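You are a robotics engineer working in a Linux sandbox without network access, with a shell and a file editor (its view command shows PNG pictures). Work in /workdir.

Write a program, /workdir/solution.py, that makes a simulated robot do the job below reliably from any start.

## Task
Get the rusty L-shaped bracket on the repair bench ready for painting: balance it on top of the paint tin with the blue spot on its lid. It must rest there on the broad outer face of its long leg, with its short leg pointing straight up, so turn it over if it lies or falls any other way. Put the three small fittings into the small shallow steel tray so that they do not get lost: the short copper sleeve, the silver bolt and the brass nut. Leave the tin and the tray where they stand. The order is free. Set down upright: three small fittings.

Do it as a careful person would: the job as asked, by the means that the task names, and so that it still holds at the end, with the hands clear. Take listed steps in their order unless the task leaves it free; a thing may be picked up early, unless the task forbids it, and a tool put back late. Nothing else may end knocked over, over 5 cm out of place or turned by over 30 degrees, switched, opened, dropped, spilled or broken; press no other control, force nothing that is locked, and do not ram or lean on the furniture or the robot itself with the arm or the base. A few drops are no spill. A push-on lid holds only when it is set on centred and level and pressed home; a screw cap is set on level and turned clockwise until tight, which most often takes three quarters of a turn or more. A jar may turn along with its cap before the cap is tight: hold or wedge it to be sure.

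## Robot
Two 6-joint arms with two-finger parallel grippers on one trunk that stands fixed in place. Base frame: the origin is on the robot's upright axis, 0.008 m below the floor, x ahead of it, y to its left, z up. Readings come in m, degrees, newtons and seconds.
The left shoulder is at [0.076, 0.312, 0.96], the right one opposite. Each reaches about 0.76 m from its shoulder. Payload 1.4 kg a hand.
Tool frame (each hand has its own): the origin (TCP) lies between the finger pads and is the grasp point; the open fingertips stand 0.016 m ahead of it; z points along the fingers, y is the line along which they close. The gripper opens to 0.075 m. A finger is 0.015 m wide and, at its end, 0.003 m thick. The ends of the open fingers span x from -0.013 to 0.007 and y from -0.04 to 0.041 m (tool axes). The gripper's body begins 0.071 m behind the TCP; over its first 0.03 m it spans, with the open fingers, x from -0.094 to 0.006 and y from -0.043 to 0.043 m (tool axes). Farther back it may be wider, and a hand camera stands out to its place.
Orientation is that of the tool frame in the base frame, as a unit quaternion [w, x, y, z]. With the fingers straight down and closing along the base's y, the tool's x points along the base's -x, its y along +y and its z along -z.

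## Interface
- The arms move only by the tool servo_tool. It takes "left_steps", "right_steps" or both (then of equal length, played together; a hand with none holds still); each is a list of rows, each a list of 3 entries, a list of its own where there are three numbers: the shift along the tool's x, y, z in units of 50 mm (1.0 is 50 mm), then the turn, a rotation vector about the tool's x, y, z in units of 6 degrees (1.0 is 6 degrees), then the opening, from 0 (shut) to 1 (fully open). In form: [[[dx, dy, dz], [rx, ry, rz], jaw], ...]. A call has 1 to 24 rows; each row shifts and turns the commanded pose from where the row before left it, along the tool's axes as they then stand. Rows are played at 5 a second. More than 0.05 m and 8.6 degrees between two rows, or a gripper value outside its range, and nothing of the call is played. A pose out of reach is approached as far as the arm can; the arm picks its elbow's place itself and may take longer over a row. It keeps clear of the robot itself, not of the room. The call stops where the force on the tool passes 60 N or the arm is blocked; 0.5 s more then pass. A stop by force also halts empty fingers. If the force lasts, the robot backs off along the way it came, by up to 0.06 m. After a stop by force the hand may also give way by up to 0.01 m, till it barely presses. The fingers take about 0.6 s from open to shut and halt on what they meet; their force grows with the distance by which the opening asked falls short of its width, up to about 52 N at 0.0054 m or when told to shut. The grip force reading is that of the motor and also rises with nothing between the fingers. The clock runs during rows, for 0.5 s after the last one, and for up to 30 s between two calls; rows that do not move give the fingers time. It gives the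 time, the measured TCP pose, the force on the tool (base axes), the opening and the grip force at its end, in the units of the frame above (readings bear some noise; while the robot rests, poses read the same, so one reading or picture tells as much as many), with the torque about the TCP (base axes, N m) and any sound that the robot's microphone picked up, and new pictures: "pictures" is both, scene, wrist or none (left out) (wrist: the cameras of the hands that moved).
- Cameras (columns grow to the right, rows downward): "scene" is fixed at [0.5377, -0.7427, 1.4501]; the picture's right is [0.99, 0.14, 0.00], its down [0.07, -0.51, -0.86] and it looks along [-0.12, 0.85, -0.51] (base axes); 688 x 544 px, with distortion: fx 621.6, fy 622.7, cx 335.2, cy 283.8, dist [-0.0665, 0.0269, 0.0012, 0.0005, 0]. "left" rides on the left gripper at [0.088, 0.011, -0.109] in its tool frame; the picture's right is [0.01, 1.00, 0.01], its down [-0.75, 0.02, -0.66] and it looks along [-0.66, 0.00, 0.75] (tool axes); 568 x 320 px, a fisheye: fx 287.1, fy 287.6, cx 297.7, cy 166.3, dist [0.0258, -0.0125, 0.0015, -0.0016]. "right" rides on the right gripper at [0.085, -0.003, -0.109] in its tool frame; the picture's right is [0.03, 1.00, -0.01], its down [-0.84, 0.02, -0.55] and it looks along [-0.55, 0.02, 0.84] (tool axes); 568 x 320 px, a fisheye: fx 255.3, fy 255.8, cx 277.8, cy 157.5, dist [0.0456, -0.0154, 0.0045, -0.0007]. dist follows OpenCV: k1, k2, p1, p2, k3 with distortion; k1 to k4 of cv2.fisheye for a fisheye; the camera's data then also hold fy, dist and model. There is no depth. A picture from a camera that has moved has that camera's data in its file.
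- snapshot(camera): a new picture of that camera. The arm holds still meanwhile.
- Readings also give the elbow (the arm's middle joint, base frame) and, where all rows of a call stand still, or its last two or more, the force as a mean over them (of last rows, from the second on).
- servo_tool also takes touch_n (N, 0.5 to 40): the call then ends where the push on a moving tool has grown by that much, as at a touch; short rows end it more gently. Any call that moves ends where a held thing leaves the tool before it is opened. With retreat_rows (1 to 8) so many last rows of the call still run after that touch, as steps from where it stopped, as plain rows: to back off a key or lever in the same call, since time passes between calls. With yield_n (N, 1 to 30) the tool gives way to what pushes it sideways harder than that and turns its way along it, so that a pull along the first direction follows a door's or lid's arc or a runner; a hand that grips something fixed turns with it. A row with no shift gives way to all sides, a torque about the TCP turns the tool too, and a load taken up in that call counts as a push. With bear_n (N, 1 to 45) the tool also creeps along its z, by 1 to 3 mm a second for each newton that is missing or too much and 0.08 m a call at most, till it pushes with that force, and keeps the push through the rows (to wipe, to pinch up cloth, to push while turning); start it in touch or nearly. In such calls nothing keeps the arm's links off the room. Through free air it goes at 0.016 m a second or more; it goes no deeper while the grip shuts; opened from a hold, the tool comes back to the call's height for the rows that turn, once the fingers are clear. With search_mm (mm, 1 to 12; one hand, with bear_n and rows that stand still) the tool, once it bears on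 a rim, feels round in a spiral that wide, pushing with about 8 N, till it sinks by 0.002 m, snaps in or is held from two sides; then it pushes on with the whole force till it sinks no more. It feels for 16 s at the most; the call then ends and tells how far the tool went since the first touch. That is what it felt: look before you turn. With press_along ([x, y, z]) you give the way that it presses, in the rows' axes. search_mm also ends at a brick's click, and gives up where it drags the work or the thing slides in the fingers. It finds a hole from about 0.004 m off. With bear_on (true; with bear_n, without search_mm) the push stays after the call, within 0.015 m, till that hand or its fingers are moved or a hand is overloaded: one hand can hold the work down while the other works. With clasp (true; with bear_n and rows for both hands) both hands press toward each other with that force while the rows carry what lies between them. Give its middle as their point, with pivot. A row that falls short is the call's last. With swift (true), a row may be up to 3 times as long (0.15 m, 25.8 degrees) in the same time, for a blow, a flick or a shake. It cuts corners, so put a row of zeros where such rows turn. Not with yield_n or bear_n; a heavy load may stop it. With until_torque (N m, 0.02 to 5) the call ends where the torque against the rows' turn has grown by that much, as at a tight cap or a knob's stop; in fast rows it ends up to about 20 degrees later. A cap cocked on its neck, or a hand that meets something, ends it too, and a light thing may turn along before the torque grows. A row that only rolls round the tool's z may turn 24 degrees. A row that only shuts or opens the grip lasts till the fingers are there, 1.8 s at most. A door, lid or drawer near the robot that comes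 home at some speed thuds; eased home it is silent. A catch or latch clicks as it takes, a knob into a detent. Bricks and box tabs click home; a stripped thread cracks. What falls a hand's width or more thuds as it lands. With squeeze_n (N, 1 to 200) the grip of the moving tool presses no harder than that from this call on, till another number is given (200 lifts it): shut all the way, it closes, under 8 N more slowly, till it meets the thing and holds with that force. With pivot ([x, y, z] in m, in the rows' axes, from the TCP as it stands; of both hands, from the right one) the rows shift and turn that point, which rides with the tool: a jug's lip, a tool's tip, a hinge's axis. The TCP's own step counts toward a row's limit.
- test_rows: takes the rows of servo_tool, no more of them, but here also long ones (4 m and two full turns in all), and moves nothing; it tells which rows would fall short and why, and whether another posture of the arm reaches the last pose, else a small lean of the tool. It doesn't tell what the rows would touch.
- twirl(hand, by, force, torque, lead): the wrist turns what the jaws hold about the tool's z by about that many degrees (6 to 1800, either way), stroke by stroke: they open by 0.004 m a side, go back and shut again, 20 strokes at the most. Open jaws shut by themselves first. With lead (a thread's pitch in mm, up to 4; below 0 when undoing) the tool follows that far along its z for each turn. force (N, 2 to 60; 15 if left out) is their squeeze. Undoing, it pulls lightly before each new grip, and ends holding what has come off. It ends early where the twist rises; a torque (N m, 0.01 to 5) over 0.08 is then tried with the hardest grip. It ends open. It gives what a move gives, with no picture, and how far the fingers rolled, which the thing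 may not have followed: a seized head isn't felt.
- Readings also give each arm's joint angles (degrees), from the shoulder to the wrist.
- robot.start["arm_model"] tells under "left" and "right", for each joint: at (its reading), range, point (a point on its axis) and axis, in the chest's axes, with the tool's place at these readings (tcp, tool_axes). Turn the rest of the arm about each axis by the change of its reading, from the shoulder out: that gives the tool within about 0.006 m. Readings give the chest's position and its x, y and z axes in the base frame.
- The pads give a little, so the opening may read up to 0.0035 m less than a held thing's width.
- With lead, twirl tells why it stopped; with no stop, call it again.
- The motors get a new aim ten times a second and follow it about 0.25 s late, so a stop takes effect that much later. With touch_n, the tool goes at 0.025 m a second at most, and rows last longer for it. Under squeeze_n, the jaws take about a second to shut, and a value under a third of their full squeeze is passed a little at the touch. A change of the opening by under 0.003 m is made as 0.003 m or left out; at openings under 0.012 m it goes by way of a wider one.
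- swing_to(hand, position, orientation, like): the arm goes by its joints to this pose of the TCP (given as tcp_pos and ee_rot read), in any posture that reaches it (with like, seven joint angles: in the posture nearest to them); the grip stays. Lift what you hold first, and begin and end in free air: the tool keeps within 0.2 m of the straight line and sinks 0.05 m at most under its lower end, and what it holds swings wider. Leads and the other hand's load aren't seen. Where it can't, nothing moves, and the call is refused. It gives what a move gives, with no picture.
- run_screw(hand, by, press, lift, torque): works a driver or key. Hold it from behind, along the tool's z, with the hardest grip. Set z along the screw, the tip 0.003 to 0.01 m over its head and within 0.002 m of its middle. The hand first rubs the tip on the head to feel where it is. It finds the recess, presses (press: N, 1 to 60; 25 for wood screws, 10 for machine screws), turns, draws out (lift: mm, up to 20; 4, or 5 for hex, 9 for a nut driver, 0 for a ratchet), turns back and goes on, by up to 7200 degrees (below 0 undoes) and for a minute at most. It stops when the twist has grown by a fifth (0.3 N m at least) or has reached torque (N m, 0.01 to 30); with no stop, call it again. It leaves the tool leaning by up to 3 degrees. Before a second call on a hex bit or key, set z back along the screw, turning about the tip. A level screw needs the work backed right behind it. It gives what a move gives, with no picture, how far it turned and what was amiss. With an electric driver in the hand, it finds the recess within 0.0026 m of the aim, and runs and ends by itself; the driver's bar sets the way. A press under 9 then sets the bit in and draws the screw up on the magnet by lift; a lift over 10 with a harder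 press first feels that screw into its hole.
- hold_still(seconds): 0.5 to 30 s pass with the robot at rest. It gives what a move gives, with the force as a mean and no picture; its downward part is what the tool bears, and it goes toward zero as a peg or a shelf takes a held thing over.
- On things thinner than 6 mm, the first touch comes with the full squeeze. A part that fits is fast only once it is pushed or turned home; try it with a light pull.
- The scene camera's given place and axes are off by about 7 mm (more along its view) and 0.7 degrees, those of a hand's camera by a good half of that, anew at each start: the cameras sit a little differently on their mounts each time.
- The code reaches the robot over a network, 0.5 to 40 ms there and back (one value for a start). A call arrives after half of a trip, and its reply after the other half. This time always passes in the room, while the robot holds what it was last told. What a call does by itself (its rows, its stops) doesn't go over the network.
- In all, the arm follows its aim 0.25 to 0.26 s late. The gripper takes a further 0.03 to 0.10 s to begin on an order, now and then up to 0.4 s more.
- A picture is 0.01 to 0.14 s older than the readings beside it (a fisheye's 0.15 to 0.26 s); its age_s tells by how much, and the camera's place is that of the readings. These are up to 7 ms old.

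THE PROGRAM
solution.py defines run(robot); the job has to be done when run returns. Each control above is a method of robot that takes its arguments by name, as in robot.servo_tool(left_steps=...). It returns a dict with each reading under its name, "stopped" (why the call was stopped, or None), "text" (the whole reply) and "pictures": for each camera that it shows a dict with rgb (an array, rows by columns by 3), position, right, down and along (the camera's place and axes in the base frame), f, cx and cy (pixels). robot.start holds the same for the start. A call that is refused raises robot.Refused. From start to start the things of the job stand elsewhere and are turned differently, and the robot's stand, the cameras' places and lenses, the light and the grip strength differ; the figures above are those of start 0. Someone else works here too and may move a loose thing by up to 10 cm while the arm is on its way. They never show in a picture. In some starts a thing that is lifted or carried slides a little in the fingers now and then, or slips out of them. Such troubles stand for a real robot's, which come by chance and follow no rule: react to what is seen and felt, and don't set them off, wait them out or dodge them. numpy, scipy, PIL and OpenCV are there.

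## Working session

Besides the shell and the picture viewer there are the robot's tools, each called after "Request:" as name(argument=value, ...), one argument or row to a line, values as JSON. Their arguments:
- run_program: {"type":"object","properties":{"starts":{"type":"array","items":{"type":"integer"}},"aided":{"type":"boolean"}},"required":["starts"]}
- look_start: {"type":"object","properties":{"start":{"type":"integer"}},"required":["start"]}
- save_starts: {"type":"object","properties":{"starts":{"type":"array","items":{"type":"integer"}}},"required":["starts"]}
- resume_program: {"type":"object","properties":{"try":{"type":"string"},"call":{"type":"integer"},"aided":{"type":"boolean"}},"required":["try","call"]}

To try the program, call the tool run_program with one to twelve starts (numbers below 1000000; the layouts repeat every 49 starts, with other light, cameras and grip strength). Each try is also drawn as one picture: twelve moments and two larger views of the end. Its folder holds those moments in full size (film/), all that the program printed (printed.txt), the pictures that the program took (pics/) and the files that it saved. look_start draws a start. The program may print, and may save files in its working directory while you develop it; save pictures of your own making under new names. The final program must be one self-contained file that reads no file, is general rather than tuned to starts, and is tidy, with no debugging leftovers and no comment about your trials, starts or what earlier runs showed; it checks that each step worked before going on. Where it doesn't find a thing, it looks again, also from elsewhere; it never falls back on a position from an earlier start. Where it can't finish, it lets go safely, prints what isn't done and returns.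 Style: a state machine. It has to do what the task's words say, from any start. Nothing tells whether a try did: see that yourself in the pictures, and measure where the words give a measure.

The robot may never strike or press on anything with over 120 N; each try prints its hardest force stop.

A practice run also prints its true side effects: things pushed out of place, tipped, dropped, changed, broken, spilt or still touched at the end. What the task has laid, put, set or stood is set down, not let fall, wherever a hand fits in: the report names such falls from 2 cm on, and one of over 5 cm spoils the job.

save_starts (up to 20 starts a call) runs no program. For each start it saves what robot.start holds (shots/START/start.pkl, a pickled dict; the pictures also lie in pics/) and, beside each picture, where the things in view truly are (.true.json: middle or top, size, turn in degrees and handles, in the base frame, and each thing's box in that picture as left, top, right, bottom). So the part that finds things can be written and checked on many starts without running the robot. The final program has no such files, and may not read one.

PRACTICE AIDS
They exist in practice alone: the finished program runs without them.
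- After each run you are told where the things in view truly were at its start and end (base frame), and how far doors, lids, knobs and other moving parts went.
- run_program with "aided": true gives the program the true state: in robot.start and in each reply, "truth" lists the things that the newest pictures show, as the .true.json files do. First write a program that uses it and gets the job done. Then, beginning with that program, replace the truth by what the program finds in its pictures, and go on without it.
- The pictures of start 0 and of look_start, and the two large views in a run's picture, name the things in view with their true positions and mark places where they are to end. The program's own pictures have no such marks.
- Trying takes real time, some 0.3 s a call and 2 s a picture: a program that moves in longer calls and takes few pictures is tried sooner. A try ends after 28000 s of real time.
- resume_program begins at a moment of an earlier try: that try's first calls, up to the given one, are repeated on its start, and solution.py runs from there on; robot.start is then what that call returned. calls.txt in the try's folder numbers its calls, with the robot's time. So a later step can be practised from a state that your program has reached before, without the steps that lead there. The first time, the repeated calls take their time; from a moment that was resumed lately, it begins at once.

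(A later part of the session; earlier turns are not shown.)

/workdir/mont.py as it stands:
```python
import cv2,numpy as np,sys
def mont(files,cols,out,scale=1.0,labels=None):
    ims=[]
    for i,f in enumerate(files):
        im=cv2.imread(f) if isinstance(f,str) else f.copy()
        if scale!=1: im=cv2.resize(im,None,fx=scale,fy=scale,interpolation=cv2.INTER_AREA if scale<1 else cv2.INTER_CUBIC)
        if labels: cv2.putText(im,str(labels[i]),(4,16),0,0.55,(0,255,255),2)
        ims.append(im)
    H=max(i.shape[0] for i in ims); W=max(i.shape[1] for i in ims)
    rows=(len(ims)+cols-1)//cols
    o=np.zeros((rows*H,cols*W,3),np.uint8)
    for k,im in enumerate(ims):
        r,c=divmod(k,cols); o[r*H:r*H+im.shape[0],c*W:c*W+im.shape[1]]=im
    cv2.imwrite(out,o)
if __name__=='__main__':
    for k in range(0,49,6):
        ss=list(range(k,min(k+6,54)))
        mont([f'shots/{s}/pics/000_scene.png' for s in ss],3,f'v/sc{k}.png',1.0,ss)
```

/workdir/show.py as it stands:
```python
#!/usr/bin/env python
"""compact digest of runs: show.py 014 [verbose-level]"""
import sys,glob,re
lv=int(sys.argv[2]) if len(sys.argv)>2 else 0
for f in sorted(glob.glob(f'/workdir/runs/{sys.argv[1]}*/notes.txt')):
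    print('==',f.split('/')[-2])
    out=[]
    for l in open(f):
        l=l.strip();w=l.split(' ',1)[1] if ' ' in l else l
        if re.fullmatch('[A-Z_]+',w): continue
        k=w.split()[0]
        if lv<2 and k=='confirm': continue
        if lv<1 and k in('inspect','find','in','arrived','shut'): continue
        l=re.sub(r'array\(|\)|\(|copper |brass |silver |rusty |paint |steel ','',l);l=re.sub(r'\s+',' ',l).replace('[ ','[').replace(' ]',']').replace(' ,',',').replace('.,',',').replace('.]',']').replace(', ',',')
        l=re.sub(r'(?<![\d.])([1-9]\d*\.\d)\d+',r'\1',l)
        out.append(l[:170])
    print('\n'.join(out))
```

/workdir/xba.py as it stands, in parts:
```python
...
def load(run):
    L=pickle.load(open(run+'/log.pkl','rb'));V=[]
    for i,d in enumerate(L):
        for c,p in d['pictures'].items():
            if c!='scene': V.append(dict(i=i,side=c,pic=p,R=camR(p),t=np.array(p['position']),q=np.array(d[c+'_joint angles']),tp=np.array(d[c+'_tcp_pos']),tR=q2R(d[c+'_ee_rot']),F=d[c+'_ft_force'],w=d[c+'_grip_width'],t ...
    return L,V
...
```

Request:
run_program(
  starts=[40,28,35,15,14,19],
  aided=true,
)

```text
start 40: the program ran to its end; ended at 633 s after 296 calls; force stops 0; side effects: none; picture: runs/020_start40/film.png
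truly, at the start (base frame, m): rusty bracket middle [0.644, -0.174, 0.939], turned -5.0 degrees; bedroom paint tin middle [0.738, -0.041, 0.97], turned 68.0 degrees; large bolt middle [0.771, 0.131, 0.915], turned 118.0 degrees; drip tray top [0.535, 0.196, 0.913], turned -94.0 degrees; large brass nut middle [0.517, 0.326, 0.914], turned -146.0 degrees; large coupling middle [0.796, 0.197, 0.921], turned 74.0 degrees; drip tray middle [0.535, 0.196, 0.916], turned -94.0 degrees; wire wheel switch middle [0.556, -0.624, 0.954], turned to -0.0 degrees (shut 0.0, open 50.0); wire wheel middle [0.654, -0.487, 1.059], turned to 0.0 degrees (shut 0.0, open 360.0); card stand middle [0.613, 0.68, 0.924], turned -124.0 degrees; paint shaker start button middle [0.812, 0.188, 0.959], slid to -0.0 (shut 0.0, open 0.004); expired card middle [0.646, 0.658, 0.962], turned -124.0 degrees; expired card middle [0.621, 0.675, 0.962], turned -124.0 degrees; expired card middle [0.6, 0.689, 0.962], turned -124.0 degrees; expired card middle [0.58, 0.703, 0.962], turned -124.0 degrees
truly, at the end (base frame, m): rusty bracket middle [0.731, -0.041, 1.061], turned 21.0 degrees; bedroom paint tin middle [0.738, -0.041, 0.97], turned 68.0 degrees; large bolt middle [0.535, 0.219, 0.919], turned 178.0 degrees; drip tray top [0.536, 0.196, 0.913], turned -94.0 degrees; large brass nut middle [0.551, 0.19, 0.917], turned -154.0 degrees; large coupling middle [0.527, 0.175, 0.924], turned 86.0 degrees; wire wheel switch middle [0.556, -0.624, 0.954], turned to -0.0 degrees (shut 0.0, open 50.0); wire wheel middle [0.654, -0.487, 1.059], turned to 0.0 degrees (shut 0.0, open 360.0); expired card middle [0.58, 0.703, 0.962], turned -124.0 degrees; drip tray middle [0.536, 0.196, 0.916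], turned -94.0 degrees; expired card middle [0.6, 0.689, 0.962], turned -124.0 degrees; expired card middle [0.621, 0.675, 0.962], turned -124.0 degrees; card stand middle [0.613, 0.68, 0.924], turned -124.0 degrees; expired card middle [0.646, 0.658, 0.962], turned -124.0 degrees
truly, parts that move: wire wheel switch turns from 0 (shut) to 50 (open) degrees: -0 at the start, -0 to -0 on the way, -0 at the end; wire wheel turns from 0 (shut) to 360 (open) degrees: 0 at the start, 0 to 0 on the way, 0 at the end; paint shaker start button slides from 0 (shut) to 4 (open) mm: -0 at the start, -0 to -0 on the way, -0 at the end; paint shaker door turns from 0 (shut) to 110 (open) degrees: 0 at the start, 0 to 0 on the way, 0 at the end; shredder switch turns from 0 (shut) to 50 (open) degrees: 0 at the start, 0 to 0 on the way, 0 at the end; paint shaker clamp slides from 0 (shut) to 36 (open) mm: 0 at the start, 0 to 0 on the way, 0 at the end; ultrasonic cleaner start button slides from 0 (shut) to 4 (open) mm: -0 at the start, -0 to -0 on the way, -0 at the end; paint shaker cradle turns from -12 (shut) to 12 (open) degrees: 0 at the start, 0 to 0 on the way, 0 at the end
Done: the bracket rests on the tin and the fittings are in the tray.

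start 28: the program ran to its end; ended at 1375 s after 616 calls; force stops 0; side effects: none; picture: runs/020_start28/film.png
truly, at the start (base frame, m): rusty bracket middle [0.668, -0.374, 0.937], turned -101.0 degrees; bedroom paint tin middle [0.637, -0.131, 0.968], turned 8.0 degrees; large bolt middle [0.73, -0.037, 0.913], turned 26.0 degrees; drip tray top [0.502, 0.096, 0.91], turned 84.0 degrees; large brass nut middle [0.519, 0.27, 0.911], turned -125.0 degrees; large coupling middle [0.588, 0.116, 0.918], turned -155.0 degrees; expired card middle [0.534, 0.452, 0.96], turned -100.0 degrees; drip tray middle [0.502, 0.096, 0.913], turned 84.0 degrees; expired card middle [0.559, 0.448, 0.96], turned -100.0 degrees; card stand middle [0.574, 0.445, 0.922], turned -100.0 degrees; expired card middle [0.583, 0.443, 0.96], turned -100.0 degrees; expired card middle [0.613, 0.438, 0.96], turned -100.0 degrees; wire wheel switch middle [0.652, -0.769, 0.951], turned to -0.0 degrees (shut 0.0, open 50.0); wire wheel middle [0.732, -0.62, 1.057], turned to 0.0 degrees (shut 0.0, open 360.0)
truly, at the end (base frame, m): rusty bracket middle [0.653, -0.134, 1.059], turned -30.0 degrees; bedroom paint tin middle [0.637, -0.131, 0.968], turned 8.0 degrees; large bolt middle [0.516, 0.095, 0.916], turned -79.0 degrees; drip tray top [0.502, 0.096, 0.91], turned 84.0 degrees; large brass nut middle [0.486, 0.095, 0.915], turned -157.0 degrees; large coupling middle [0.496, 0.064, 0.922], turned 145.0 degrees; expired card middle [0.534, 0.452, 0.96], turned -100.0 degrees; expired card middle [0.559, 0.448, 0.96], turned -100.0 degrees; expired card middle [0.583, 0.443, 0.96], turned -100.0 degrees; card stand middle [0.574, 0.445, 0.922], turned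 -100.0 degrees; expired card middle [0.613, 0.438, 0.96], turned -100.0 degrees
truly, parts that move: wire wheel switch turns from 0 (shut) to 50 (open) degrees: -0 at the start, -0 to -0 on the way, -0 at the end; wire wheel turns from 0 (shut) to 360 (open) degrees: 0 at the start, 0 to 0 on the way, 0 at the end; paint shaker door turns from 0 (shut) to 110 (open) degrees: 0 at the start, 0 to 0 on the way, 0 at the end; paint shaker start button slides from 0 (shut) to 4 (open) mm: -0 at the start, -0 to -0 on the way, -0 at the end; paint shaker clamp slides from 0 (shut) to 36 (open) mm: 0 at the start, 0 to 0 on the way, 0 at the end; ultrasonic cleaner start button slides from 0 (shut) to 4 (open) mm: -0 at the start, -0 to -0 on the way, -0 at the end; shredder switch turns from 0 (shut) to 50 (open) degrees: 0 at the start, 0 to 0 on the way, 0 at the end; paint shaker cradle turns from -12 (shut) to 12 (open) degrees: 0 at the start, 0 to 0 on the way, 0 at the end
GRIP: the fingers did not meet the silver bolt as they should
Done: the bracket rests on the tin and the fittings are in the tray.

start 35: the program ran to its end; ended at 664 s after 313 calls; force stops 0; side effects: none; picture: runs/020_start35/film.png
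truly, at the start (base frame, m): rusty bracket middle [0.502, -0.37, 0.934], turned -122.0 degrees; bedroom paint tin middle [0.576, -0.091, 0.965], turned -127.0 degrees; large bolt middle [0.718, 0.094, 0.91], turned -18.0 degrees; drip tray top [0.416, 0.028, 0.908], turned -141.0 degrees; large brass nut middle [0.491, 0.221, 0.909], turned -138.0 degrees; large coupling middle [0.565, 0.241, 0.916], turned -5.0 degrees; wire wheel switch middle [0.48, -0.634, 0.949], turned to -0.0 degrees (shut 0.0, open 50.0); drip tray middle [0.416, 0.028, 0.911], turned -141.0 degrees; expired card middle [0.433, 0.599, 0.957], turned -102.0 degrees; wire wheel middle [0.572, -0.492, 1.054], turned to 0.0 degrees (shut 0.0, open 360.0); expired card middle [0.457, 0.594, 0.957], turned -102.0 degrees; expired card middle [0.481, 0.589, 0.957], turned -102.0 degrees; card stand middle [0.472, 0.591, 0.919], turned -102.0 degrees; expired card middle [0.511, 0.583, 0.957], turned -102.0 degrees; paint shaker door middle [0.701, 0.263, 1.109], turned to 0.0 degrees (shut 0.0, open 110.0); paint shaker start button middle [0.7, 0.189, 0.954], slid to -0.0 (shut 0.0, open 0.004)
truly, at the end (base frame, m): rusty bracket middle [0.585, -0.1, 1.056], turned -64.0 degrees; bedroom paint tin middle [0.576, -0.091, 0.965], turned -127.0 degrees; large bolt middle [0.44, 0.039, 0.914], turned -50.0 degrees; drip tray top [0.415, 0.027, 0.908], turned -141.0 degrees; large brass nut middle [0.425, 0.015, 0.913], turned 159.0 degrees; large coupling middle [0.391, 0.023, 0.92], turned -34.0 degrees; expired card middle [0.481, 0.589, 0.957], turned -102.0 degrees; card stand middle [0.472, 0.591, 0.919], turned -102.0 degrees; expired card middle [0.511, 0.583, 0.957], turned -102.0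 degrees; wire wheel middle [0.572, -0.492, 1.054], turned to 0.0 degrees (shut 0.0, open 360.0); wire wheel switch middle [0.48, -0.634, 0.949], turned to -0.0 degrees (shut 0.0, open 50.0); paint shaker door middle [0.701, 0.263, 1.109], turned to 0.0 degrees (shut 0.0, open 110.0); shredder switch middle [0.734, 0.558, 1.062], turned to 0.0 degrees (shut 0.0, open 50.0)
truly, parts that move: wire wheel switch turns from 0 (shut) to 50 (open) degrees: -0 at the start, -0 to -0 on the way, -0 at the end; wire wheel turns from 0 (shut) to 360 (open) degrees: 0 at the start, 0 to 0 on the way, 0 at the end; paint shaker door turns from 0 (shut) to 110 (open) degrees: 0 at the start, 0 to 0 on the way, 0 at the end; paint shaker start button slides from 0 (shut) to 4 (open) mm: -0 at the start, -0 to -0 on the way, -0 at the end; shredder switch turns from 0 (shut) to 50 (open) degrees: 0 at the start, 0 to 0 on the way, 0 at the end; ultrasonic cleaner start button slides from 0 (shut) to 4 (open) mm: -0 at the start, -0 to -0 on the way, -0 at the end; paint shaker clamp slides from 0 (shut) to 36 (open) mm: 0 at the start, 0 to 0 on the way, 0 at the end; cucumber seed drawer slides from 0 (shut) to 120 (open) mm: 0 at the start, 0 to 0 on the way, 0 at the end
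CARRY: the right arm stopped: stopped in row 9 (right hand): the held thing left the tool; the commanded pose is now the measured one
Done: the bracket rests on the tin and the fittings are in the tray.

start 15: the program ran to its end; ended at 558 s after 225 calls; force stops 0; side effects: none; picture: runs/020_start15/film.png
truly, at the start (base frame, m): rusty bracket middle [0.556, -0.397, 0.937], turned 157.0 degrees; bedroom paint tin middle [0.51, -0.161, 0.968], turned -178.0 degrees; large bolt middle [0.685, -0.155, 0.913], turned 179.0 degrees; drip tray top [0.435, -0.004, 0.911], turned -95.0 degrees; large brass nut middle [0.424, 0.152, 0.912], turned 31.0 degrees; large coupling middle [0.564, 0.119, 0.919], turned 115.0 degrees; expired card middle [0.5, 0.332, 0.96], turned -64.0 degrees; expired card middle [0.522, 0.343, 0.96], turned -64.0 degrees; card stand middle [0.536, 0.349, 0.922], turned -64.0 degrees; expired card middle [0.544, 0.353, 0.96], turned -64.0 degrees; expired card middle [0.572, 0.367, 0.96], turned -64.0 degrees; drip tray middle [0.435, -0.004, 0.914], turned -95.0 degrees; wire wheel switch middle [0.51, -0.879, 0.951], turned to -0.0 degrees (shut 0.0, open 50.0); wire wheel middle [0.601, -0.736, 1.057], turned to 0.0 degrees (shut 0.0, open 360.0)
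truly, at the end (base frame, m): rusty bracket middle [0.507, -0.164, 1.059], turned -156.0 degrees; bedroom paint tin middle [0.51, -0.161, 0.968], turned -178.0 degrees; large bolt middle [0.685, -0.155, 0.913], turned 179.0 degrees; drip tray top [0.435, -0.003, 0.911], turned -95.0 degrees; large brass nut middle [0.453, -0.012, 0.915], turned 23.0 degrees; large coupling middle [0.422, -0.027, 0.923], turned 131.0 degrees; expired card middle [0.5, 0.332, 0.96], turned -64.0 degrees; expired card middle [0.522, 0.343, 0.96], turned -64.0 degrees; expired card middle [0.544, 0.353, 0.96], turned -64.0 degrees; card stand middle [0.536, 0.349, 0.922], turned -64.0 degrees; expired card middle [0.572, 0.367, 0.96], turned -64.0 degrees; wire wheel middle [0.601, -0.736, 1.057], turned to 0.0 degrees (shut 0.0, open 360.0)
truly, parts that move: wire wheel switch turns from 0 (shut) to 50 (open) degrees: -0 at the start, -0 to -0 on the way, -0 at the end; wire wheel turns from 0 (shut) to 360 (open) degrees: 0 at the start, 0 to 0 on the way, 0 at the end; shredder switch turns from 0 (shut) to 50 (open) degrees: 0 at the start, 0 to 0 on the way, 0 at the end; paint shaker door turns from 0 (shut) to 110 (open) degrees: 0 at the start, 0 to 0 on the way, 0 at the end; ultrasonic cleaner start button slides from 0 (shut) to 4 (open) mm: -0 at the start, -0 to -0 on the way, -0 at the end; paint shaker clamp slides from 0 (shut) to 36 (open) mm: 0 at the start, 0 to 0 on the way, 0 at the end; paint shaker start button slides from 0 (shut) to 4 (open) mm: -0 at the start, -0 to -0 on the way, -0 at the end; paint shaker cradle turns from -12 (shut) to 12 (open) degrees: 0 at the start, 0 to 0 on the way, 0 at the end
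APPROACH: no clear way for the right arm
APPROACH: no clear way for the right arm
Not done: the silver bolt does not rest upright in the steel tray.

start 14: the program ran to its end; ended at 647 s after 293 calls; force stops 0; side effects: coupling tipped; picture: runs/020_start14/film.png
truly, at the start (base frame, m): rusty bracket middle [0.617, -0.153, 0.93], turned 51.0 degrees; bedroom paint tin middle [0.478, -0.011, 0.961], turned -115.0 degrees; large bolt middle [0.575, 0.076, 0.906], turned -112.0 degrees; drip tray top [0.476, 0.237, 0.904], turned 69.0 degrees; large brass nut middle [0.586, 0.303, 0.905], turned -113.0 degrees; large coupling middle [0.724, 0.198, 0.913], turned -143.0 degrees; drip tray middle [0.476, 0.237, 0.907], turned 69.0 degrees; expired card middle [0.561, 0.519, 0.953], turned -127.0 degrees; card stand middle [0.593, 0.495, 0.915], turned -127.0 degrees; expired card middle [0.581, 0.504, 0.953], turned -127.0 degrees; expired card middle [0.601, 0.49, 0.953], turned -127.0 degrees; expired card middle [0.625, 0.471, 0.953], turned -127.0 degrees; ultrasonic cleaner start button middle [0.718, -0.296, 0.94], slid to -0.0 (shut 0.0, open 0.004)
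truly, at the end (base frame, m): rusty bracket middle [0.476, 0.004, 1.052], turned 101.0 degrees; bedroom paint tin middle [0.478, -0.011, 0.961], turned -115.0 degrees; large bolt middle [0.499, 0.233, 0.91], turned -109.0 degrees; drip tray top [0.476, 0.236, 0.904], turned 69.0 degrees; large brass nut middle [0.478, 0.257, 0.909], turned -95.0 degrees; large coupling middle [0.471, 0.223, 0.916], turned -22.0 degrees; expired card middle [0.561, 0.519, 0.953], turned -127.0 degrees; expired card middle [0.581, 0.504, 0.953], turned -127.0 degrees; expired card middle [0.601, 0.49, 0.953], turned -127.0 degrees; wire wheel middle [0.583, -0.644, 1.05], turned to 0.0 degrees (shut 0.0, open 360.0); drip tray middle [0.476, 0.236, 0.907], turned 69.0 degrees; card stand middle [0.593, 0.495, 0.915], turned -127.0 degrees; expired card middle [0.625, 0.471, 0.953], turned -127.0 degrees; wire wheel switch middle [0.488, -0.784, 0.945], turned to -0.0 degrees (shut 0.0, open 50.0)
truly, parts that move: ultrasonic cleaner start button slides from 0 (shut) to 4 (open) mm: -0 at the start, -0 to -0 on the way, -0 at the end; wire wheel turns from 0 (shut) to 360 (open) degrees: 0 at the start, 0 to 0 on the way, 0 at the end; wire wheel switch turns from 0 (shut) to 50 (open) degrees: -0 at the start, -0 to -0 on the way, -0 at the end; paint shaker door turns from 0 (shut) to 110 (open) degrees: 0 at the start, 0 to 0 on the way, 0 at the end; shredder switch turns from 0 (shut) to 50 (open) degrees: 0 at the start, 0 to 0 on the way, 0 at the end; paint shaker start button slides from 0 (shut) to 4 (open) mm: -0 at the start, -0 to -0 on the way, -0 at the end; paint shaker clamp slides from 0 (shut) to 36 (open) mm: 0 at the start, 0 to 0 on the way, 0 at the end; paint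 shaker cradle turns from -12 (shut) to 12 (open) degrees: 0 at the start, 0 to 0 on the way, 0 at the end
SET_DOWN: the silver bolt met something on its way down
Done: the bracket rests on the tin and the fittings are in the tray.

start 19: the program ran to its end; ended at 560 s after 270 calls; force stops 0; side effects: none; picture: runs/020_start19/film.png
truly, at the start (base frame, m): rusty bracket middle [0.521, -0.243, 0.935], turned 48.0 degrees; bedroom paint tin middle [0.706, -0.078, 0.966], turned -25.0 degrees; large bolt middle [0.712, 0.009, 0.911], turned 6.0 degrees; drip tray top [0.534, 0.154, 0.909], turned -15.0 degrees; large brass nut middle [0.662, 0.136, 0.91], turned 86.0 degrees; large coupling middle [0.717, 0.115, 0.917], turned 106.0 degrees; drip tray middle [0.534, 0.154, 0.912], turned -15.0 degrees; card stand middle [0.591, 0.378, 0.92], turned -142.0 degrees; expired card middle [0.567, 0.409, 0.958], turned -142.0 degrees; expired card middle [0.582, 0.39, 0.958], turned -142.0 degrees; expired card middle [0.597, 0.37, 0.958], turned -142.0 degrees; expired card middle [0.616, 0.346, 0.958], turned -142.0 degrees
truly, at the end (base frame, m): rusty bracket middle [0.71, -0.064, 1.057], turned 91.0 degrees; bedroom paint tin middle [0.706, -0.078, 0.966], turned -25.0 degrees; large bolt middle [0.527, 0.151, 0.915], turned -45.0 degrees; drip tray top [0.534, 0.154, 0.909], turned -15.0 degrees; large brass nut middle [0.565, 0.136, 0.914], turned 59.0 degrees; large coupling middle [0.555, 0.162, 0.921], turned 71.0 degrees; expired card middle [0.567, 0.409, 0.958], turned -142.0 degrees; expired card middle [0.582, 0.39, 0.958], turned -142.0 degrees; expired card middle [0.597, 0.37, 0.958], turned -142.0 degrees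; card stand middle [0.591, 0.378, 0.92], turned -142.0 degrees; expired card middle [0.616, 0.346, 0.958], turned -142.0 degrees; wire wheel middle [0.657, -0.695, 1.055], turned to 0.0 degrees (shut 0.0, open 360.0); drip tray middle [0.534, 0.154, 0.912], turned -15.0 degrees
truly, parts that move: wire wheel turns from 0 (shut) to 360 (open) degrees: 0 at the start, 0 to 0 on the way, 0 at the end; shredder switch turns from 0 (shut) to 50 (open) degrees: 0 at the start, 0 to 0 on the way, 0 at the end; paint shaker door turns from 0 (shut) to 110 (open) degrees: 0 at the start, 0 to 0 on the way, 0 at the end; paint shaker start button slides from 0 (shut) to 4 (open) mm: -0 at the start, -0 to -0 on the way, -0 at the end; paint shaker clamp slides from 0 (shut) to 36 (open) mm: 0 at the start, 0 to 0 on the way, 0 at the end; ultrasonic cleaner start button slides from 0 (shut) to 4 (open) mm: -0 at the start, -0 to -0 on the way, -0 at the end; wire wheel switch turns from 0 (shut) to 50 (open) degrees: -0 at the start, -0 to -0 on the way, -0 at the end; paint shaker cradle turns from -12 (shut) to 12 (open) degrees: 0 at the start, 0 to 0 on the way, 0 at the end
Done: the bracket rests on the tin and the fittings are in the tray.
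```

```bash
cd /workdir && python show.py 020_start14 1 | grep -v find | cut -c1-150; python show.py 020_start28 0 | cut -c1-150; python show.py 020_start15 0 | tail -n 7| cut -c1-150
```

```text
== 020_start14
[47] inspect tin [0.79,0,0.79,0] [0.89,0.998,[0.481,-0.017,0.956],[1.1,0.767,0]]
[52] inspect tray [0.78,0,0.78,0] [1.0,0.968,[0.478,0.231,0.895],[0.439,-0.077,0]]
[57] inspect bracket [0.7,0,0.7,0,0.49,0,0.49,0] [1.0,0.98,[0.616,-0.162,0.895],[0.465,-0.465,0]]
[63] inspect sleeve [0.74,0,0.74,0,0.73,0,0.73,0] [1.0,0.963,[0.726,0.189,0.908],[1.3,-0.25,0]]
[68] inspect nut [0.74,0,0.74,0,0.73,0,0.72,0] [1.0,1.0,[0.59,0.295,0.9],[1.6,-0.68,-0]]
[72] inspect bolt [0.57,0,0.57,0,0.56,0,0.52,0] [1.0,0.98,[0.576,0.071,0.903],[0.01,1.9,-0]]
[72] plan bolt 0 tray left 18.5 w 53 [[-24,55,41,56,-0,-0],63,0.0,[-7,15,104,34,7,13],63,0.0]
[87] arrived -1.3 [0.102 0.006 1.3] [-0.033 1.2 0.494]
[88] shut 0.0536 0.0529 34.2
[90] in hand bolt 0.44 0.46 0.77 [-3.0 1.0 7.5] [0.287 -14.4 1.5]
[94] in hand bolt 0.6 0.66 0.77 [-3.7 0.661 8.7] [-1.7 -5.4 1.6]
[102] down 7.2 [-0.521 -0.299 -7.1] [-0.8,0.2,1.8]
[102] TROUBLE the bolt met something on its way down
[103] replan True tray 0
[106] in hand bolt 0.65 0.7 0.79 [-3.7 0.768 8.6] [-1.4 -6.7 1.5]
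[119] down 0.7 [-2.4 0.072 -0.742] [3.0,-0.2,4.6]
[126] inspect bolt [0.63,0,0.63,0,0.63,0,0.53,0] [1.0,0.998,[0.5,0.227,0.906],[2.6,-1.1,0.145]]
[126] plan nut 0 tray left 3.3 w 23 [[5,33,85,24,24,28],49,0.0,[-4,6,122,8,6,7],33,0.0]
[138] arrived -0.7 [-0.052 -0.444 0.726] [-0.259 -0.654 0.233]
[139] shut 0.0222 0.0228 34.1
[141] in hand nut 0.65 0.75 0.52 [1.2 -0.504 1.2] [0.182 11.7 -0.942]
[144] in hand nut 0.7 0.76 0.56 [-1.9 -0.24 6.2] [-0.485 9.9 -1.6]
[156] down 0.1 [-1.6 -0.055 -0.144] [0.5,0.9,2.8]
[163] inspect nut [0.82,0,0.8,0,0.8,0,0.8,0] [1.0,1.0,[0.48,0.253,0.905],[3.2,-0.43,0]]
[163] plan bracket 0 tin right 0.5 w 5 [[15,41,62,54,28,48],31,0.0,[30,28,56,62,11,15],31,0.0]
[175] arrived 0.4 [0.501 -0.194 -0.349] [0.218 0.127 0.253]
[177] shut 0.0044 0.0049 58.4
[179] in hand bracket 0.87 0.87 0.77 [-0.614 1.0 0.824] [-0.394 4.5 -0.299]
[186] in hand bracket 0.83 0.82 0.77 [-1.1 1.1 2.2] [-0.888 4.2 -0.979]
[200] down 0.9 [-0.621 -0.473 -0.912] [7.4,5.3,5.7]
[208] inspect bracket [0.51,0,0.51,0,0.36,0,0.36,0] [1.0,0.98,[0.48,0,1.0],[1.5,3.1,0]]
[208] plan sleeve 0 drag left 2.7 w 0 [[-16,52,68,-0,-11,84],0,0.87,[-17,34,101,-14,-12,83],0,0.87]
[222] down 1.4 [-0.338 0.085 -1.4] [-6.0,1.5,0.2]
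[231] inspect sleeve [0.29,0,0.25,1,0.16,0,0.04,0] [1.0,1.0,[0.678,0.221,0.909],[39.4,14.5,0.147]]
[245] inspect sleeve [0.84,1,0.84,1,0.84,1,0.35,0] [1.0,1.0,[0.679,0.223,0.908],[-0.462,0.124,0]]
[245] plan sleeve 1 tray left 7.4 w 23 [[-2,44,76,8,27,39],49,0.28,[7,25,99,50,34,-101],33,-0.0]
[263] arrived -2.1 [-0.595 -0.118 0.125] [0.172 -0.006 -0.169]
[264] shut 0.0229 0.0234 31.9
[266] in hand sleeve 0.4 0.41 0.59 [-3.2 0.551 6.5] [-0.943 10.1 -0.853]
[269] in hand sleeve 0.48 0.48 0.53 [-0.763 0.899 -0.502] [-0.746 -5.6 0.005]
[279] down 1.2 [-0.225 0.128 -1.1] [-0.4,0.2,2.0]
[286] inspect sleeve [0.68,0,0.68,1,0.31,1,0.31,1] [1.0,1.0,[0.473,0.219,0.913],[1.1,0.248,-0.218]]
[293] cpu 147
== 020_start28
[83] plan nut 0 tray left 4.2 w 20 [[-3,42,59,68,-6,-28],46,0.0,[-25,46,51,71,-4,-19],46,0.0]
[123] down -0.5 [-0.516 -0.049 0.463] [6.4,-3.6,4.5]
[130] plan sleeve 0 tray left 5.0 w 21 [[-21,48,59,26,19,17],47,0.0,[-16,34,77,49,47,63],47,0.0]
[168] down 1.8 [-0.967 1.6 -1.7] [4.0,0.3,1.9]
[175] plan bracket 0 tin right 0.9 w 5 [[3,38,78,9,12,8],31,0.0,[12,33,55,47,-38,-32],31,0.0]
[213] down 1.4 [-0.321 -0.24 -1.4] [6.7,1.2,4.1]
[221] plan bolt 0 drag left 3.0 w 0 [[-23,74,30,11,4,-88],0,-0.9,[-19,45,87,-16,7,-87],0,-0.9]
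[237] down 2.3 [0.035 -0.104 -2.3] [-4.4,1.8,1.6]
[257] plan bolt 0 drag left 1.7 w 0 [[-23,62,55,-1,-3,-91],0,-0.9,[-17,44,90,-17,3,-89],0,-0.9]
[281] down -3.2 [-1.2 0.58 3.2] [2.3,-2.3,1.8]
[302] plan bolt 0 tray left 11.3 w 9 [[-30,71,21,38,-28,-41],35,-0.28,[-8,46,61,63,55,59],25,-0.28]
[322] TROUBLE the fingers did not meet the bolt as they should
[330] plan bolt 0 drag left 1.2 w 0 [[-20,59,56,5,4,-88],0,-0.87,[-9,43,87,-9,13,-82],0,-0.87]
[346] down 1.1 [-0.008 0.151 -1.0] [4.0,-1.6,2.4]
[367] plan bolt 0 drag left 1.2 w 0 [[-20,59,56,5,4,-88],0,-0.87,[-9,42,87,-9,13,-82],0,-0.87]
[383] down -0.8 [-0.334 -0.295 0.787] [-13.0,4.9,1.8]
[404] plan bolt 0 drag left 1.2 w 0 [[-20,60,56,5,4,-88],0,-0.87,[-9,43,87,-8,13,-82],0,-0.87]
[421] down 1.3 [0.048 0.173 -1.2] [1.1,0.3,1.3]
[444] plan bolt 0 drag left 1.2 w 0 [[-20,60,56,5,4,-88],0,-0.87,[-9,43,87,-8,13,-82],0,-0.87]
[461] down 2.3 [0.546 -0.047 -2.2] [1.1,0.0,2.2]
[483] plan bolt 0 drag left 1.2 w 0 [[-20,59,56,5,4,-88],0,-0.87,[-9,42,87,-9,13,-82],0,-0.87]
[503] down -3.1 [-0.944 0.348 3.1] [-6.4,2.7,0.8]
[524] plan bolt 0 drag left 1.2 w 0 [[-20,59,56,5,4,-88],0,-0.87,[-9,43,87,-8,13,-82],0,-0.87]
[541] down -1.9 [0.261 0.211 1.9] [-9.7,3.8,0.4]
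[561] plan bolt 0 tray left 11.7 w 9 [[-29,67,29,33,-26,-39],35,-0.28,[-8,47,60,64,55,59],25,-0.28]
[602] down -0.1 [-0.363 0.567 0.065] [6.6,1.9,5.1]
[616] cpu 303
[159] plan bracket 0 tin right 8.3 w 30 [[-10,38,71,25,9,9],56,0.0,[17,31,56,48,-4,-4],40,0.0]
[201] down 2.8 [-0.14 0.176 -2.7] [7.0,0.9,3.1]
[209] plan bolt 0 drag right 7.6 w 0 [[9,61,39,38,-3,86],0,0.67,[6,62,36,40,-5,85],0,0.67]
[211] TROUBLE no clear way for the right arm
[216] plan bolt 0 drag right 10.6 w 0 [[9,61,39,38,-3,86],0,0.67,[6,63,36,40,-5,85],0,0.67]
[218] TROUBLE no clear way for the right arm
[225] cpu 159
```

```bash
cd /workdir && cat t13.py | head -30; grep -n "^def \|^class " dev.py; python t13.py 020_start14 219 232 coupling | cut -c1-220;  python t13.py 020_start14 284 287 coupling | cut -c1-220
```

```text
from dev import *
L=loadlog(sys.argv[1]);a,b=int(sys.argv[2]),int(sys.argv[3])
for i in range(a,b+1):
    n,k,d=L[i]
    if n=='snapshot': continue
    s='left' if ('left_steps' in k or k.get('hand')=='left') else 'right'
    rows=k.get(s+'_steps',[])
    sh=np.sum([r[0] for r in rows],0)*50 if rows else 0
    print(i,n[:5],s[0],len(rows),np.round(sh,1),'t',d['time_s'],np.array(d[s+'_tcp_pos'])*1000,d[s+'_ft_force'],d[s+'_grip_width'],d[s+'_grasp_force'],d['stopped'] or '',[ (t['name'][-7:],t['centre'],t['yaw'],t['tilt']) for t in d.get('truth',[]) if 'centre' in t and any(w in t['name'] for w in sys.argv[4:])] if d['pictures'] else '', d.get('sound',''))
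6:def truth(s):
12:def note(*a): print(*a)
13:def loadlog(r): return pickle.load(open(glob.glob(f'/workdir/runs/{r}/log.pkl')[-1],'rb'))
14:def pics(r,sel=None,cols=4,scale=.85,out='v/a.png'):
22:class End(BaseException): pass
23:class Replay:
33:def truths(L):
39:def calib(r,n=99,inc=False):
52:def blob(C,p,ch,r=.05):
66:def cached(r):
77:def crop(v,img,p,half,px=110):
80:def bestviews(V,t,n):
82:def draw(v,things,p,half,px=190):
88:def yaw(t): return np.arctan2(t.pose[1,0],t.pose[0,0])/DEG
89:def dyaw(a,b):
91:def labelled(r):
103:def replay(r,stop,quiet=True):
114:def _obj(c,d): o=object.__new__(c);o.__dict__.update(d);return o
115:def snaps(r):
126:def world_at(r,call=9999):
219 servo l 1 [-0.4 -0.6  1.4] t 481.0 [720.  194.1 939.8] [-7.1, 1.2, -1.3] 0.0 28.2   
220 servo l 1 [-0.4 -1.8  1.2] t 481.8 [720.1 194.1 937.9] [-6.1, 2.2, 0.6] 0.0 27.2   
221 servo l 1 [-0.4 -1.7  1.1] t 482.5 [720.3 193.8 935.9] [-5.7, 1.4, -0.2] 0.0 27.6   
222 servo l 1 [-0.2 -1.7  1. ] t 483.2 [720.6 193.5 935.8] [-6.0, 1.5, 0.2] 0.0 27.6   
223 servo l 22 [ 10.1 -48.6 -73.8] t 488.2 [636.4 208.1 919.3] [5.7, -1.4, -1.4] 0.0 28.0   
224 servo l 2 [ 0.  -3.1  4.6] t 489.1 [636.3 208.1 918.5] [-0.5, 0.9, 2.3] 0.0 27.6   
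225 servo l 3 [0. 0. 0.] t 490.3 [636.3 208.4 918.7] [-1.0, 0.9, 0.1] 0.0 27.2   
226 servo l 8 [  2.1  41.3 -41.3] t 492.4 [620.7 209.6 964.3] [1.4, 0.4, -2.6] 0.0 28.3   
227 servo l 11 [-11.1 -35.9  -7. ] t 495.4 [580.5 206.7 962.8] [3.0, -1.1, 2.0] 0.0 27.5   
228 servo l 2 [0. 0. 0.] t 496.3 [580.4 206.7 962.8] [1.9, -0.4, 1.3] 0.0 28.1  [('oupling', [0.677, 0.228, 0.912], -136.0, 90)] 
229 servo l 18 [ 28.  -47.9 -14.8] t 501.0 [534.3 220.5 949.6] [-1.1, -0.4, -1.8] 0.0 27.6   
230 servo l 18 [-46.1 -31.6  28.2] t 505.2 [584.2 228.8 952.2] [5.4, -1.2, 3.1] 0.0 27.6   
231 servo l 2 [0. 0. 0.] t 506.1 [583.9 229.  951.3] [1.9, -0.3, 1.0] 0.0 27.8  [('oupling', [0.677, 0.228, 0.912], -136.0, 90)] 
232 servo l 14 [-150.7  240.2 -243.5] t 511.0 [ 285.   462.9 1111. ] [2.5, 3.3, 4.2] 0.0 27.0   
284 servo l 2 [0. 0. 0.] t 617.8 [477.4 247.9 981.5] [4.2, 1.0, 1.5] 0.0337 0.0  [('oupling', [0.471, 0.223, 0.916], -22.0, 180)] 
285 servo l 16 [-64.1  50.8  11.3] t 622.1 [503.8 320.  989.9] [-8.0, 2.8, -3.7] 0.0337 0.0   
286 servo l 2 [0. 0. 0.] t 623.0 [503.8 320.  990. ] [-4.0, 1.4, -3.0] 0.0337 0.1  [('oupling', [0.471, 0.223, 0.916], -22.0, 180)] 
287 servo l 11 [ 128.6  220.5 -154.4] t 629.2 [ 287.4  465.3 1107.1] [3.2, 0.4, 3.4] 0.0337 0.2   
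```

```bash
cd /workdir && python t13.py 020_start28 222 562 bolt | grep "bolt" | cut -d' ' -f1,10-13,19- | cut -c1-120 | awk 'NR%3==1'; python t13.py 020_start28 334 352 bolt | cut -c1-150;  python t13.py 020_start28 226 241 bolt | cut -c1-150; python show.py 020_start28 1 | grep "inspect bolt" | sed -e 's/\] \[/]\n[/' | grep -v inspect | cut -c1-60
```

```text
226 [701.  -26.8 978.5]  [('ge bolt', [0.73, -0.037, 0.913], 26.0, 4)] 
248 [ 508.3  -51.7 21.0  [('ge bolt', [0.709, -0.021, 0.913], 22.0, 60)] 
255 [624.8  42.  20.5  [('ge bolt', [0.709, -0.021, 0.913], 22.0, 60)] 
287 [632.7  93.6 994.8]  [('ge bolt', [0.693, 0.005, 0.913], 14.0, 176)] 
296 [ 584.5   1.4] 0.0 21.2  [('ge bolt', [0.693, 0.005, 0.913], 14.0, 176)] 
302 [656.8  35.7 980.8]  [('ge bolt', [0.693, 0.005, 0.913], 14.0, 176)] 
330 [ 621.3   0.0353 0.1  [('ge bolt', [0.697, 0.002, 0.913], 16.0, 176)] 
355 [ 686.5  151.5 17.9  [('ge bolt', [0.697, 0.002, 0.913], 16.0, 176)] 
362 [ 610.   2.6] 0.0 17.8  [('ge bolt', [0.697, 0.002, 0.913], 16.0, 176)] 
373 [685.8   9.6 17.2  [('ge bolt', [0.697, 0.002, 0.913], 16.0, 176)] 
395 [ 617.8  195.7 17.6  [('ge bolt', [0.697, 0.002, 0.913], 16.0, 176)] 
401 [609.1  29.4 992.6]  [('ge bolt', [0.697, 0.002, 0.913], 16.0, 176)] 
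429 [666.8  59.  17.8  [('ge bolt', [0.697, 0.002, 0.913], 16.0, 176)] 
437 [ 513.9   0.0 17.9  [('ge bolt', [0.697, 0.002, 0.913], 16.0, 176)] 
444 [ 648.5   0.0 17.8  [('ge bolt', [0.697, 0.002, 0.913], 16.0, 176)] 
470 [690.9 126.5 973.6] [-10.3, [('ge bolt', [0.697, 0.002, 0.913], 16.0, 176)] 
478 [ 713.   0.0 17.7  [('ge bolt', [0.697, 0.002, 0.913], 16.0, 176)] 
491 [687.6  10.5 984. 17.6  [('ge bolt', [0.697, 0.002, 0.913], 16.0, 176)] 
515 [ 642.2  199.8 17.3  [('ge bolt', [0.697, 0.003, 0.913], 17.0, 176)] 
522 [610.1  70.8 959.3]  [('ge bolt', [0.697, 0.003, 0.913], 17.0, 176)] 
548 [650.4 148.8 952.4] [0.8, [('ge bolt', [0.694, 0.011, 0.913], 14.0, 120)] 
555 [ 653.2  232.3 18.0  [('ge bolt', [0.694, 0.011, 0.913], 14.0, 120)] 
561 [ 704.   -0.9] 0.0 17.9  [('ge bolt', [0.694, 0.011, 0.913], 14.0, 120)] 
334 servo l 1 [-0.1 -1.2  0. ] t 733.9 [686.9  12.2 979.4] [-4.8, 1.9, 0.5] 0.0 17.2   
335 servo l 1 [-0.1 -1.4 -0.1] t 734.6 [686.9  12.2 979.6] [-6.1, 2.0, -0.1] 0.0 17.9   
336 servo l 1 [-0.1 -1.3 -0. ] t 735.4 [688.   11.7 982.4] [-12.4, 3.3, -2.1] 0.0 17.8   
337 servo l 2 [0. 0. 0.] t 736.3 [687.9  11.6 982.4] [-8.0, 2.2, -1.1] 0.0 18.1  [('ge bolt', [0.697, 0.002, 0.913], 16.0, 176)] 
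338 servo l 5 [-0.4  8.1  8.9] t 738.4 [692.2  10.1 972. ] [-8.1, 2.7, 0.0] 0.0 17.6   
339 servo l 4 [-0.1  8.6  8.1] t 739.8 [694.2   9.1 963.1] [-2.0, 0.8, 1.1] 0.0 17.5   
340 servo l 3 [0.  5.7 5.8] t 741.1 [695.8   7.1 951.7] [2.5, -1.0, 0.6] 0.0 18.0   
341 servo l 2 [-0.5  1.9  3.1] t 742.1 [696.9   7.5 946.5] [-8.3, 3.1, 0.9] 0.0 17.7   
342 servo l 1 [0.1 0.5 2.4] t 742.8 [700.8   6.  946.9] [-9.0, 3.4, 0.0] 0.0 17.5   
343 servo l 1 [0.2 2.5 0.3] t 743.6 [701.4   5.9 948.2] [2.9, -1.4, 1.7] 0.0 17.6   
344 servo l 2 [ 0.3  3.  -0.2] t 744.5 [699.    6.6 938.8] [2.6, -2.2, 0.2] 0.0 17.7   
345 servo l 1 [0.1 1.6 1.4] t 745.3 [699.3   6.4 939.3] [0.4, 0.0, 0.9] 0.0 17.7   
346 servo l 1 [0.1 1.7 1.1] t 746.0 [699.4   5.9 938.8] [4.0, -1.6, 2.4] 0.0 17.8   
347 servo l 16 [-42.1  20.8 -33.7] t 749.8 [682.4  55.8 927.4] [6.7, -2.2, 0.1] 0.0 17.6   
348 servo l 16 [-44.2  19.8 -39.3] t 753.5 [660.  115.5 926.6] [9.7, -2.5, -2.2] 0.0 18.2   
349 servo l 2 [ 2.4 -0.6  3.8] t 754.5 [659.9 115.1 925.9] [-3.7, 0.0, -0.6] 0.0 17.5   
350 servo l 3 [0. 0. 0.] t 755.6 [659.9 115.1 926. ] [-4.1, -0.1, -0.7] 0.0 17.2   
351 servo l 8 [ -0.2 -46.3 -28.8] t 757.8 [657.3 119.  967.7] [1.7, -1.2, -1.9] 0.0 17.6   
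352 servo l 8 [ -8.7 -13.  -21.9] t 760.1 [650.2 131.  991.3] [-1.8, 0.1, -2.8] 0.0 17.9   
226 servo l 2 [0. 0. 0.] t 513.1 [701.  -26.8 978.5] [-7.9, 2.5, -0.6] 0.0 21.5  [('ge bolt', [0.73, -0.037, 0.913], 26.0, 4)] 
227 servo l 5 [-0.8  5.4 10.8] t 515.1 [709.5 -30.6 971.8] [-15.6, 5.6, -1.3] 0.0 20.7   
228 servo l 5 [-0.6  7.9  9.2] t 516.7 [713.4 -33.8 960.3] [-7.5, 2.3, 0.1] 0.0 20.4   
229 servo l 3 [-1.1  4.2  6.4] t 517.8 [717.7 -35.4 955. ] [-10.2, 4.5, 0.2] 0.0 21.6   
230 servo l 2 [-0.7  3.2  3.8] t 518.8 [719.9 -36.3 950.2] [-9.8, 4.7, -0.6] 0.0 21.2   
231 servo l 1 [-0.4  1.6  2.3] t 519.5 [720.5 -36.6 948.5] [-11.7, 6.0, 0.8] 0.0 21.1   
232 servo l 1 [-0.4  1.   1.8] t 520.3 [722.  -37.  946.6] [-14.8, 6.6, 0.5] 0.0 21.1   
233 servo l 1 [-0.2  1.1  1.6] t 521.1 [722.8 -37.1 944.6] [-16.3, 6.1, -0.1] 0.0 21.0   
234 servo l 1 [0.1 0.1 0.7] t 521.9 [723.1 -37.4 944.6] [-8.1, 3.9, -0.7] 0.0 21.4   
235 servo l 1 [-0.1  2.2  1.2] t 522.6 [723.3 -37.7 943.1] [-8.9, 3.6, 0.1] 0.0 20.8   
236 servo l 1 [-0.2  1.8  0.8] t 523.4 [723.3 -37.5 940.9] [-5.4, 2.4, 1.2] 0.0 20.8   
237 servo l 1 [-0.1  1.8  0.9] t 524.1 [723.4 -37.5 940.6] [-4.4, 1.8, 1.6] 0.0 21.0   
238 servo l 24 [-28.2  41.1 -92. ] t 529.5 [649.2  29.1 927. ] [5.4, -2.4, -0.5] 0.0 21.1   
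239 servo l 2 [ 0.5 -1.5  4.3] t 530.4 [649.1  28.8 926.5] [-3.7, 0.3, 0.0] 0.0 20.9   
240 servo l 3 [0. 0. 0.] t 531.5 [649.   28.6 926.7] [-2.3, 0.8, -0.3] 0.0 20.7   
241 servo l 8 [  2.1 -47.  -25.9] t 533.7 [644.5  30.8 968.2] [1.5, -0.1, -2.7] 0.0 20.9   
[1.0,1.0,[0.722,-0.037,0.912],[1.4,-0.586,-0]]
[1.0,1.0,[0.643,0.035,0.912],[-0.557,-2.0,0]]
[1.0,0.98,[0.697,-0.016,0.912],[-2.2,-1.9,0]]
[1.0,0.988,[0.647,0.063,0.912],[3.4,-0.784,0]]
[1.0,1.0,[0.682,0.009,0.912],[-1.2,-1.6,-0]]
[1.0,0.984,[0.687,0.006,0.912],[4.7,-2.2,-0]]
[1.0,0.985,[0.644,0.124,0.912],[-2.3,5.6,0]]
[1.0,0.998,[0.687,0.007,0.912],[-0.74,-0.102,0]]
[1.0,1.0,[0.644,0.127,0.912],[-1.7,7.5,0]]
[1.0,0.988,[0.687,0.006,0.913],[0.098,-0.519,0]]
[1.0,0.98,[0.645,0.121,0.913],[-0.886,0.953,0]]
[1.0,0.994,[0.687,0.009,0.912],[0.215,-0.535,-0]]
[1.0,1.0,[0.647,0.12,0.912],[0.893,-1.2,0]]
[1.0,0.98,[0.685,0.009,0.913],[-2.0,-0.775,-0]]
[1.0,0.98,[0.643,0.126,0.913],[-0.848,3.9,0]]
[1.0,0.98,[0.686,0.01,0.913],[0.02,-1.2,-0]]
[1.0,0.981,[0.642,0.142,0.913],[-2.4,19.3,0.106]]
[1.0,0.98,[0.682,0.018,0.913],[-1.1,-1.3,-0]]
[1.0,0.997,[0.505,0.105,0.917],[0.088,3.3,0.145]]
```

```bash
cd /workdir
cat > tilts.py <<'E'
import pickle,glob,sys
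for f in sorted(sum([glob.glob(f'runs/{a}*/log.pkl') for a in sys.argv[1:]],[])):
    L=pickle.load(open(f,'rb'));H={}
    for i,(n,k,d) in enumerate(L):
        for t in d.get('truth',[]) if isinstance(d,dict) else []:
            if 'centre' in t and any(w in t['name'] for w in('bolt','nut','coupling')):
                h=H.setdefault(t['name'].split()[-1],[])
                if not h or abs(h[-1][1]-t['tilt'])>12: h.append((i,t['tilt']))
    print(f.split('/')[1],{k:[x[1] for x in v] for k,v in H.items() if len(v)>1})
E
python tilts.py 015 016 018 020; du -sh runs; df -h . | tail -1
```

```text
4.7G	runs
/dev/vda        252G  6.6G   75G   9% /Traceback (most recent call last):
  File "/workdir/tilts.py", line 8, in <module>
    if not h or abs(h[-1][1]-t['tilt'])>12: h.append((i,t['tilt']))
                                                        ~^^^^^^^^
KeyError: 'tilt'
```

```bash
cd /workdir && for s in 40 19 35; do python show.py 020_start$s 0 | grep -A1 "drag" | cut -c1-130; python t13.py 020_start$s 1 265 bolt coupling | grep -o "('[a-z ]*', \[[^)]*)" | awk '!s[$0]++' | head -8; done; sed -n 1,40p src/d_camera.py | grep -n -A14 "def gripper_parts"; grep -n -A14 "def gripper_parts" src/*.py | cut -c1-170
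```

```text
[147] plan bolt 0 drag left 2.6 w 0 [[-11,68,43,6,-3,-91],0,-0.9,[-8,47,83,-14,-0,-90],0,-0.9]
[168] down 1.9 [-0.68 -0.131 -1.8] [1.2,-0.3,1.6]
--
[225] plan sleeve 0 drag left 4.2 w 0 [[-9,70,41,-0,-18,-97],0,-0.94,[-2,44,92,-25,-11,-94],0,-0.94]
[240] down 1.8 [-0.314 -0.236 -1.7] [-6.4,1.8,1.5]
('ge bolt', [0.771, 0.131, 0.915], 118.0, 4)
('oupling', [0.796, 0.197, 0.921], 74.0, 0)
('ge bolt', [0.702, 0.167, 0.915], 117.0, 4)
('ge bolt', [0.687, 0.169, 0.942], 118.0, 4)
('ge bolt', [0.537, 0.208, 0.961], 174.0, 4)
('ge bolt', [0.529, 0.21, 0.963], 178.0, 7)
('ge bolt', [0.535, 0.219, 0.919], 178.0, 4)
('oupling', [0.704, 0.265, 0.921], 83.0, 0)
[197] plan bolt 0 drag left 2.3 w 0 [[-27,61,56,-2,3,91],0,0.9,[-31,39,98,-21,-1,90],0,0.9]
[215] down -1.3 [0.134 0.243 1.3] [-3.2,0.9,2.2]
('ge bolt', [0.712, 0.009, 0.911], 6.0, 4)
('oupling', [0.717, 0.115, 0.917], 106.0, 0)
('oupling', [0.706, 0.119, 0.951], 106.0, 1)
('oupling', [0.553, 0.162, 0.97], 71.0, 0)
('oupling', [0.555, 0.162, 0.921], 71.0, 0)
('ge bolt', [0.613, 0.025, 0.911], 6.0, 4)
('ge bolt', [0.605, 0.027, 0.951], 7.0, 4)
('ge bolt', [0.514, 0.156, 0.96], -45.0, 4)
[233] plan bolt 0 drag left 7.6 w 0 [[-23,63,48,12,-10,84],0,0.85,[-29,36,97,-10,-15,81],0,0.85]
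[253] down -4.3 [-2.0 0.68 4.3] [3.8,-2.0,0.9]
('ge bolt', [0.718, 0.094, 0.91], -18.0, 4)
('oupling', [0.565, 0.241, 0.916], -5.0, 0)
('oupling', [0.56, 0.242, 0.966], -5.0, 2)
('oupling', [0.39, 0.026, 0.967], -34.0, 1)
('oupling', [0.391, 0.023, 0.92], -34.0, 0)
('ge bolt', [0.599, 0.105, 0.91], -17.0, 4)
src/d_camera.py:98:def gripper_parts(opening):
src/d_camera.py-99-    """Corners of the two fingers and of the gripper's body, in the tool frame."""
src/d_camera.py-100-    # Each station of a finger: z, its two edges in x, and its thickness.
src/d_camera.py-101-    stations = [(16, 7, -6, 3), (0, 8, -19, 7), (-20, 8, -36, 12), (-50, 8, -70, 20), (-71, 8, -95, 28)]
src/d_camera.py-102-    finger = np.array([(x, y, z) for z, *edges, thick in stations for x in edges for y in (0, thick)]) * MM
src/d_camera.py-103-    finger[:, Y] += opening / 2
src/d_camera.py-104-    return [finger, finger * [1, -1, 1], grid([-97, 7], [-47, 47], [-95, -71]) * MM]
src/d_camera.py-105-
src/d_camera.py-106-
src/d_camera.py-107-class View:
src/d_camera.py-108-    """One picture of a hand camera."""
src/d_camera.py-109-
src/d_camera.py-110-    def __init__(self, hand, reply):
src/d_camera.py-111-        self.hand = hand
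src/d_camera.py-112-        self.rgb = np.ascontiguousarray(reply["pictures"][hand.side]["rgb"], np.uint8)
```

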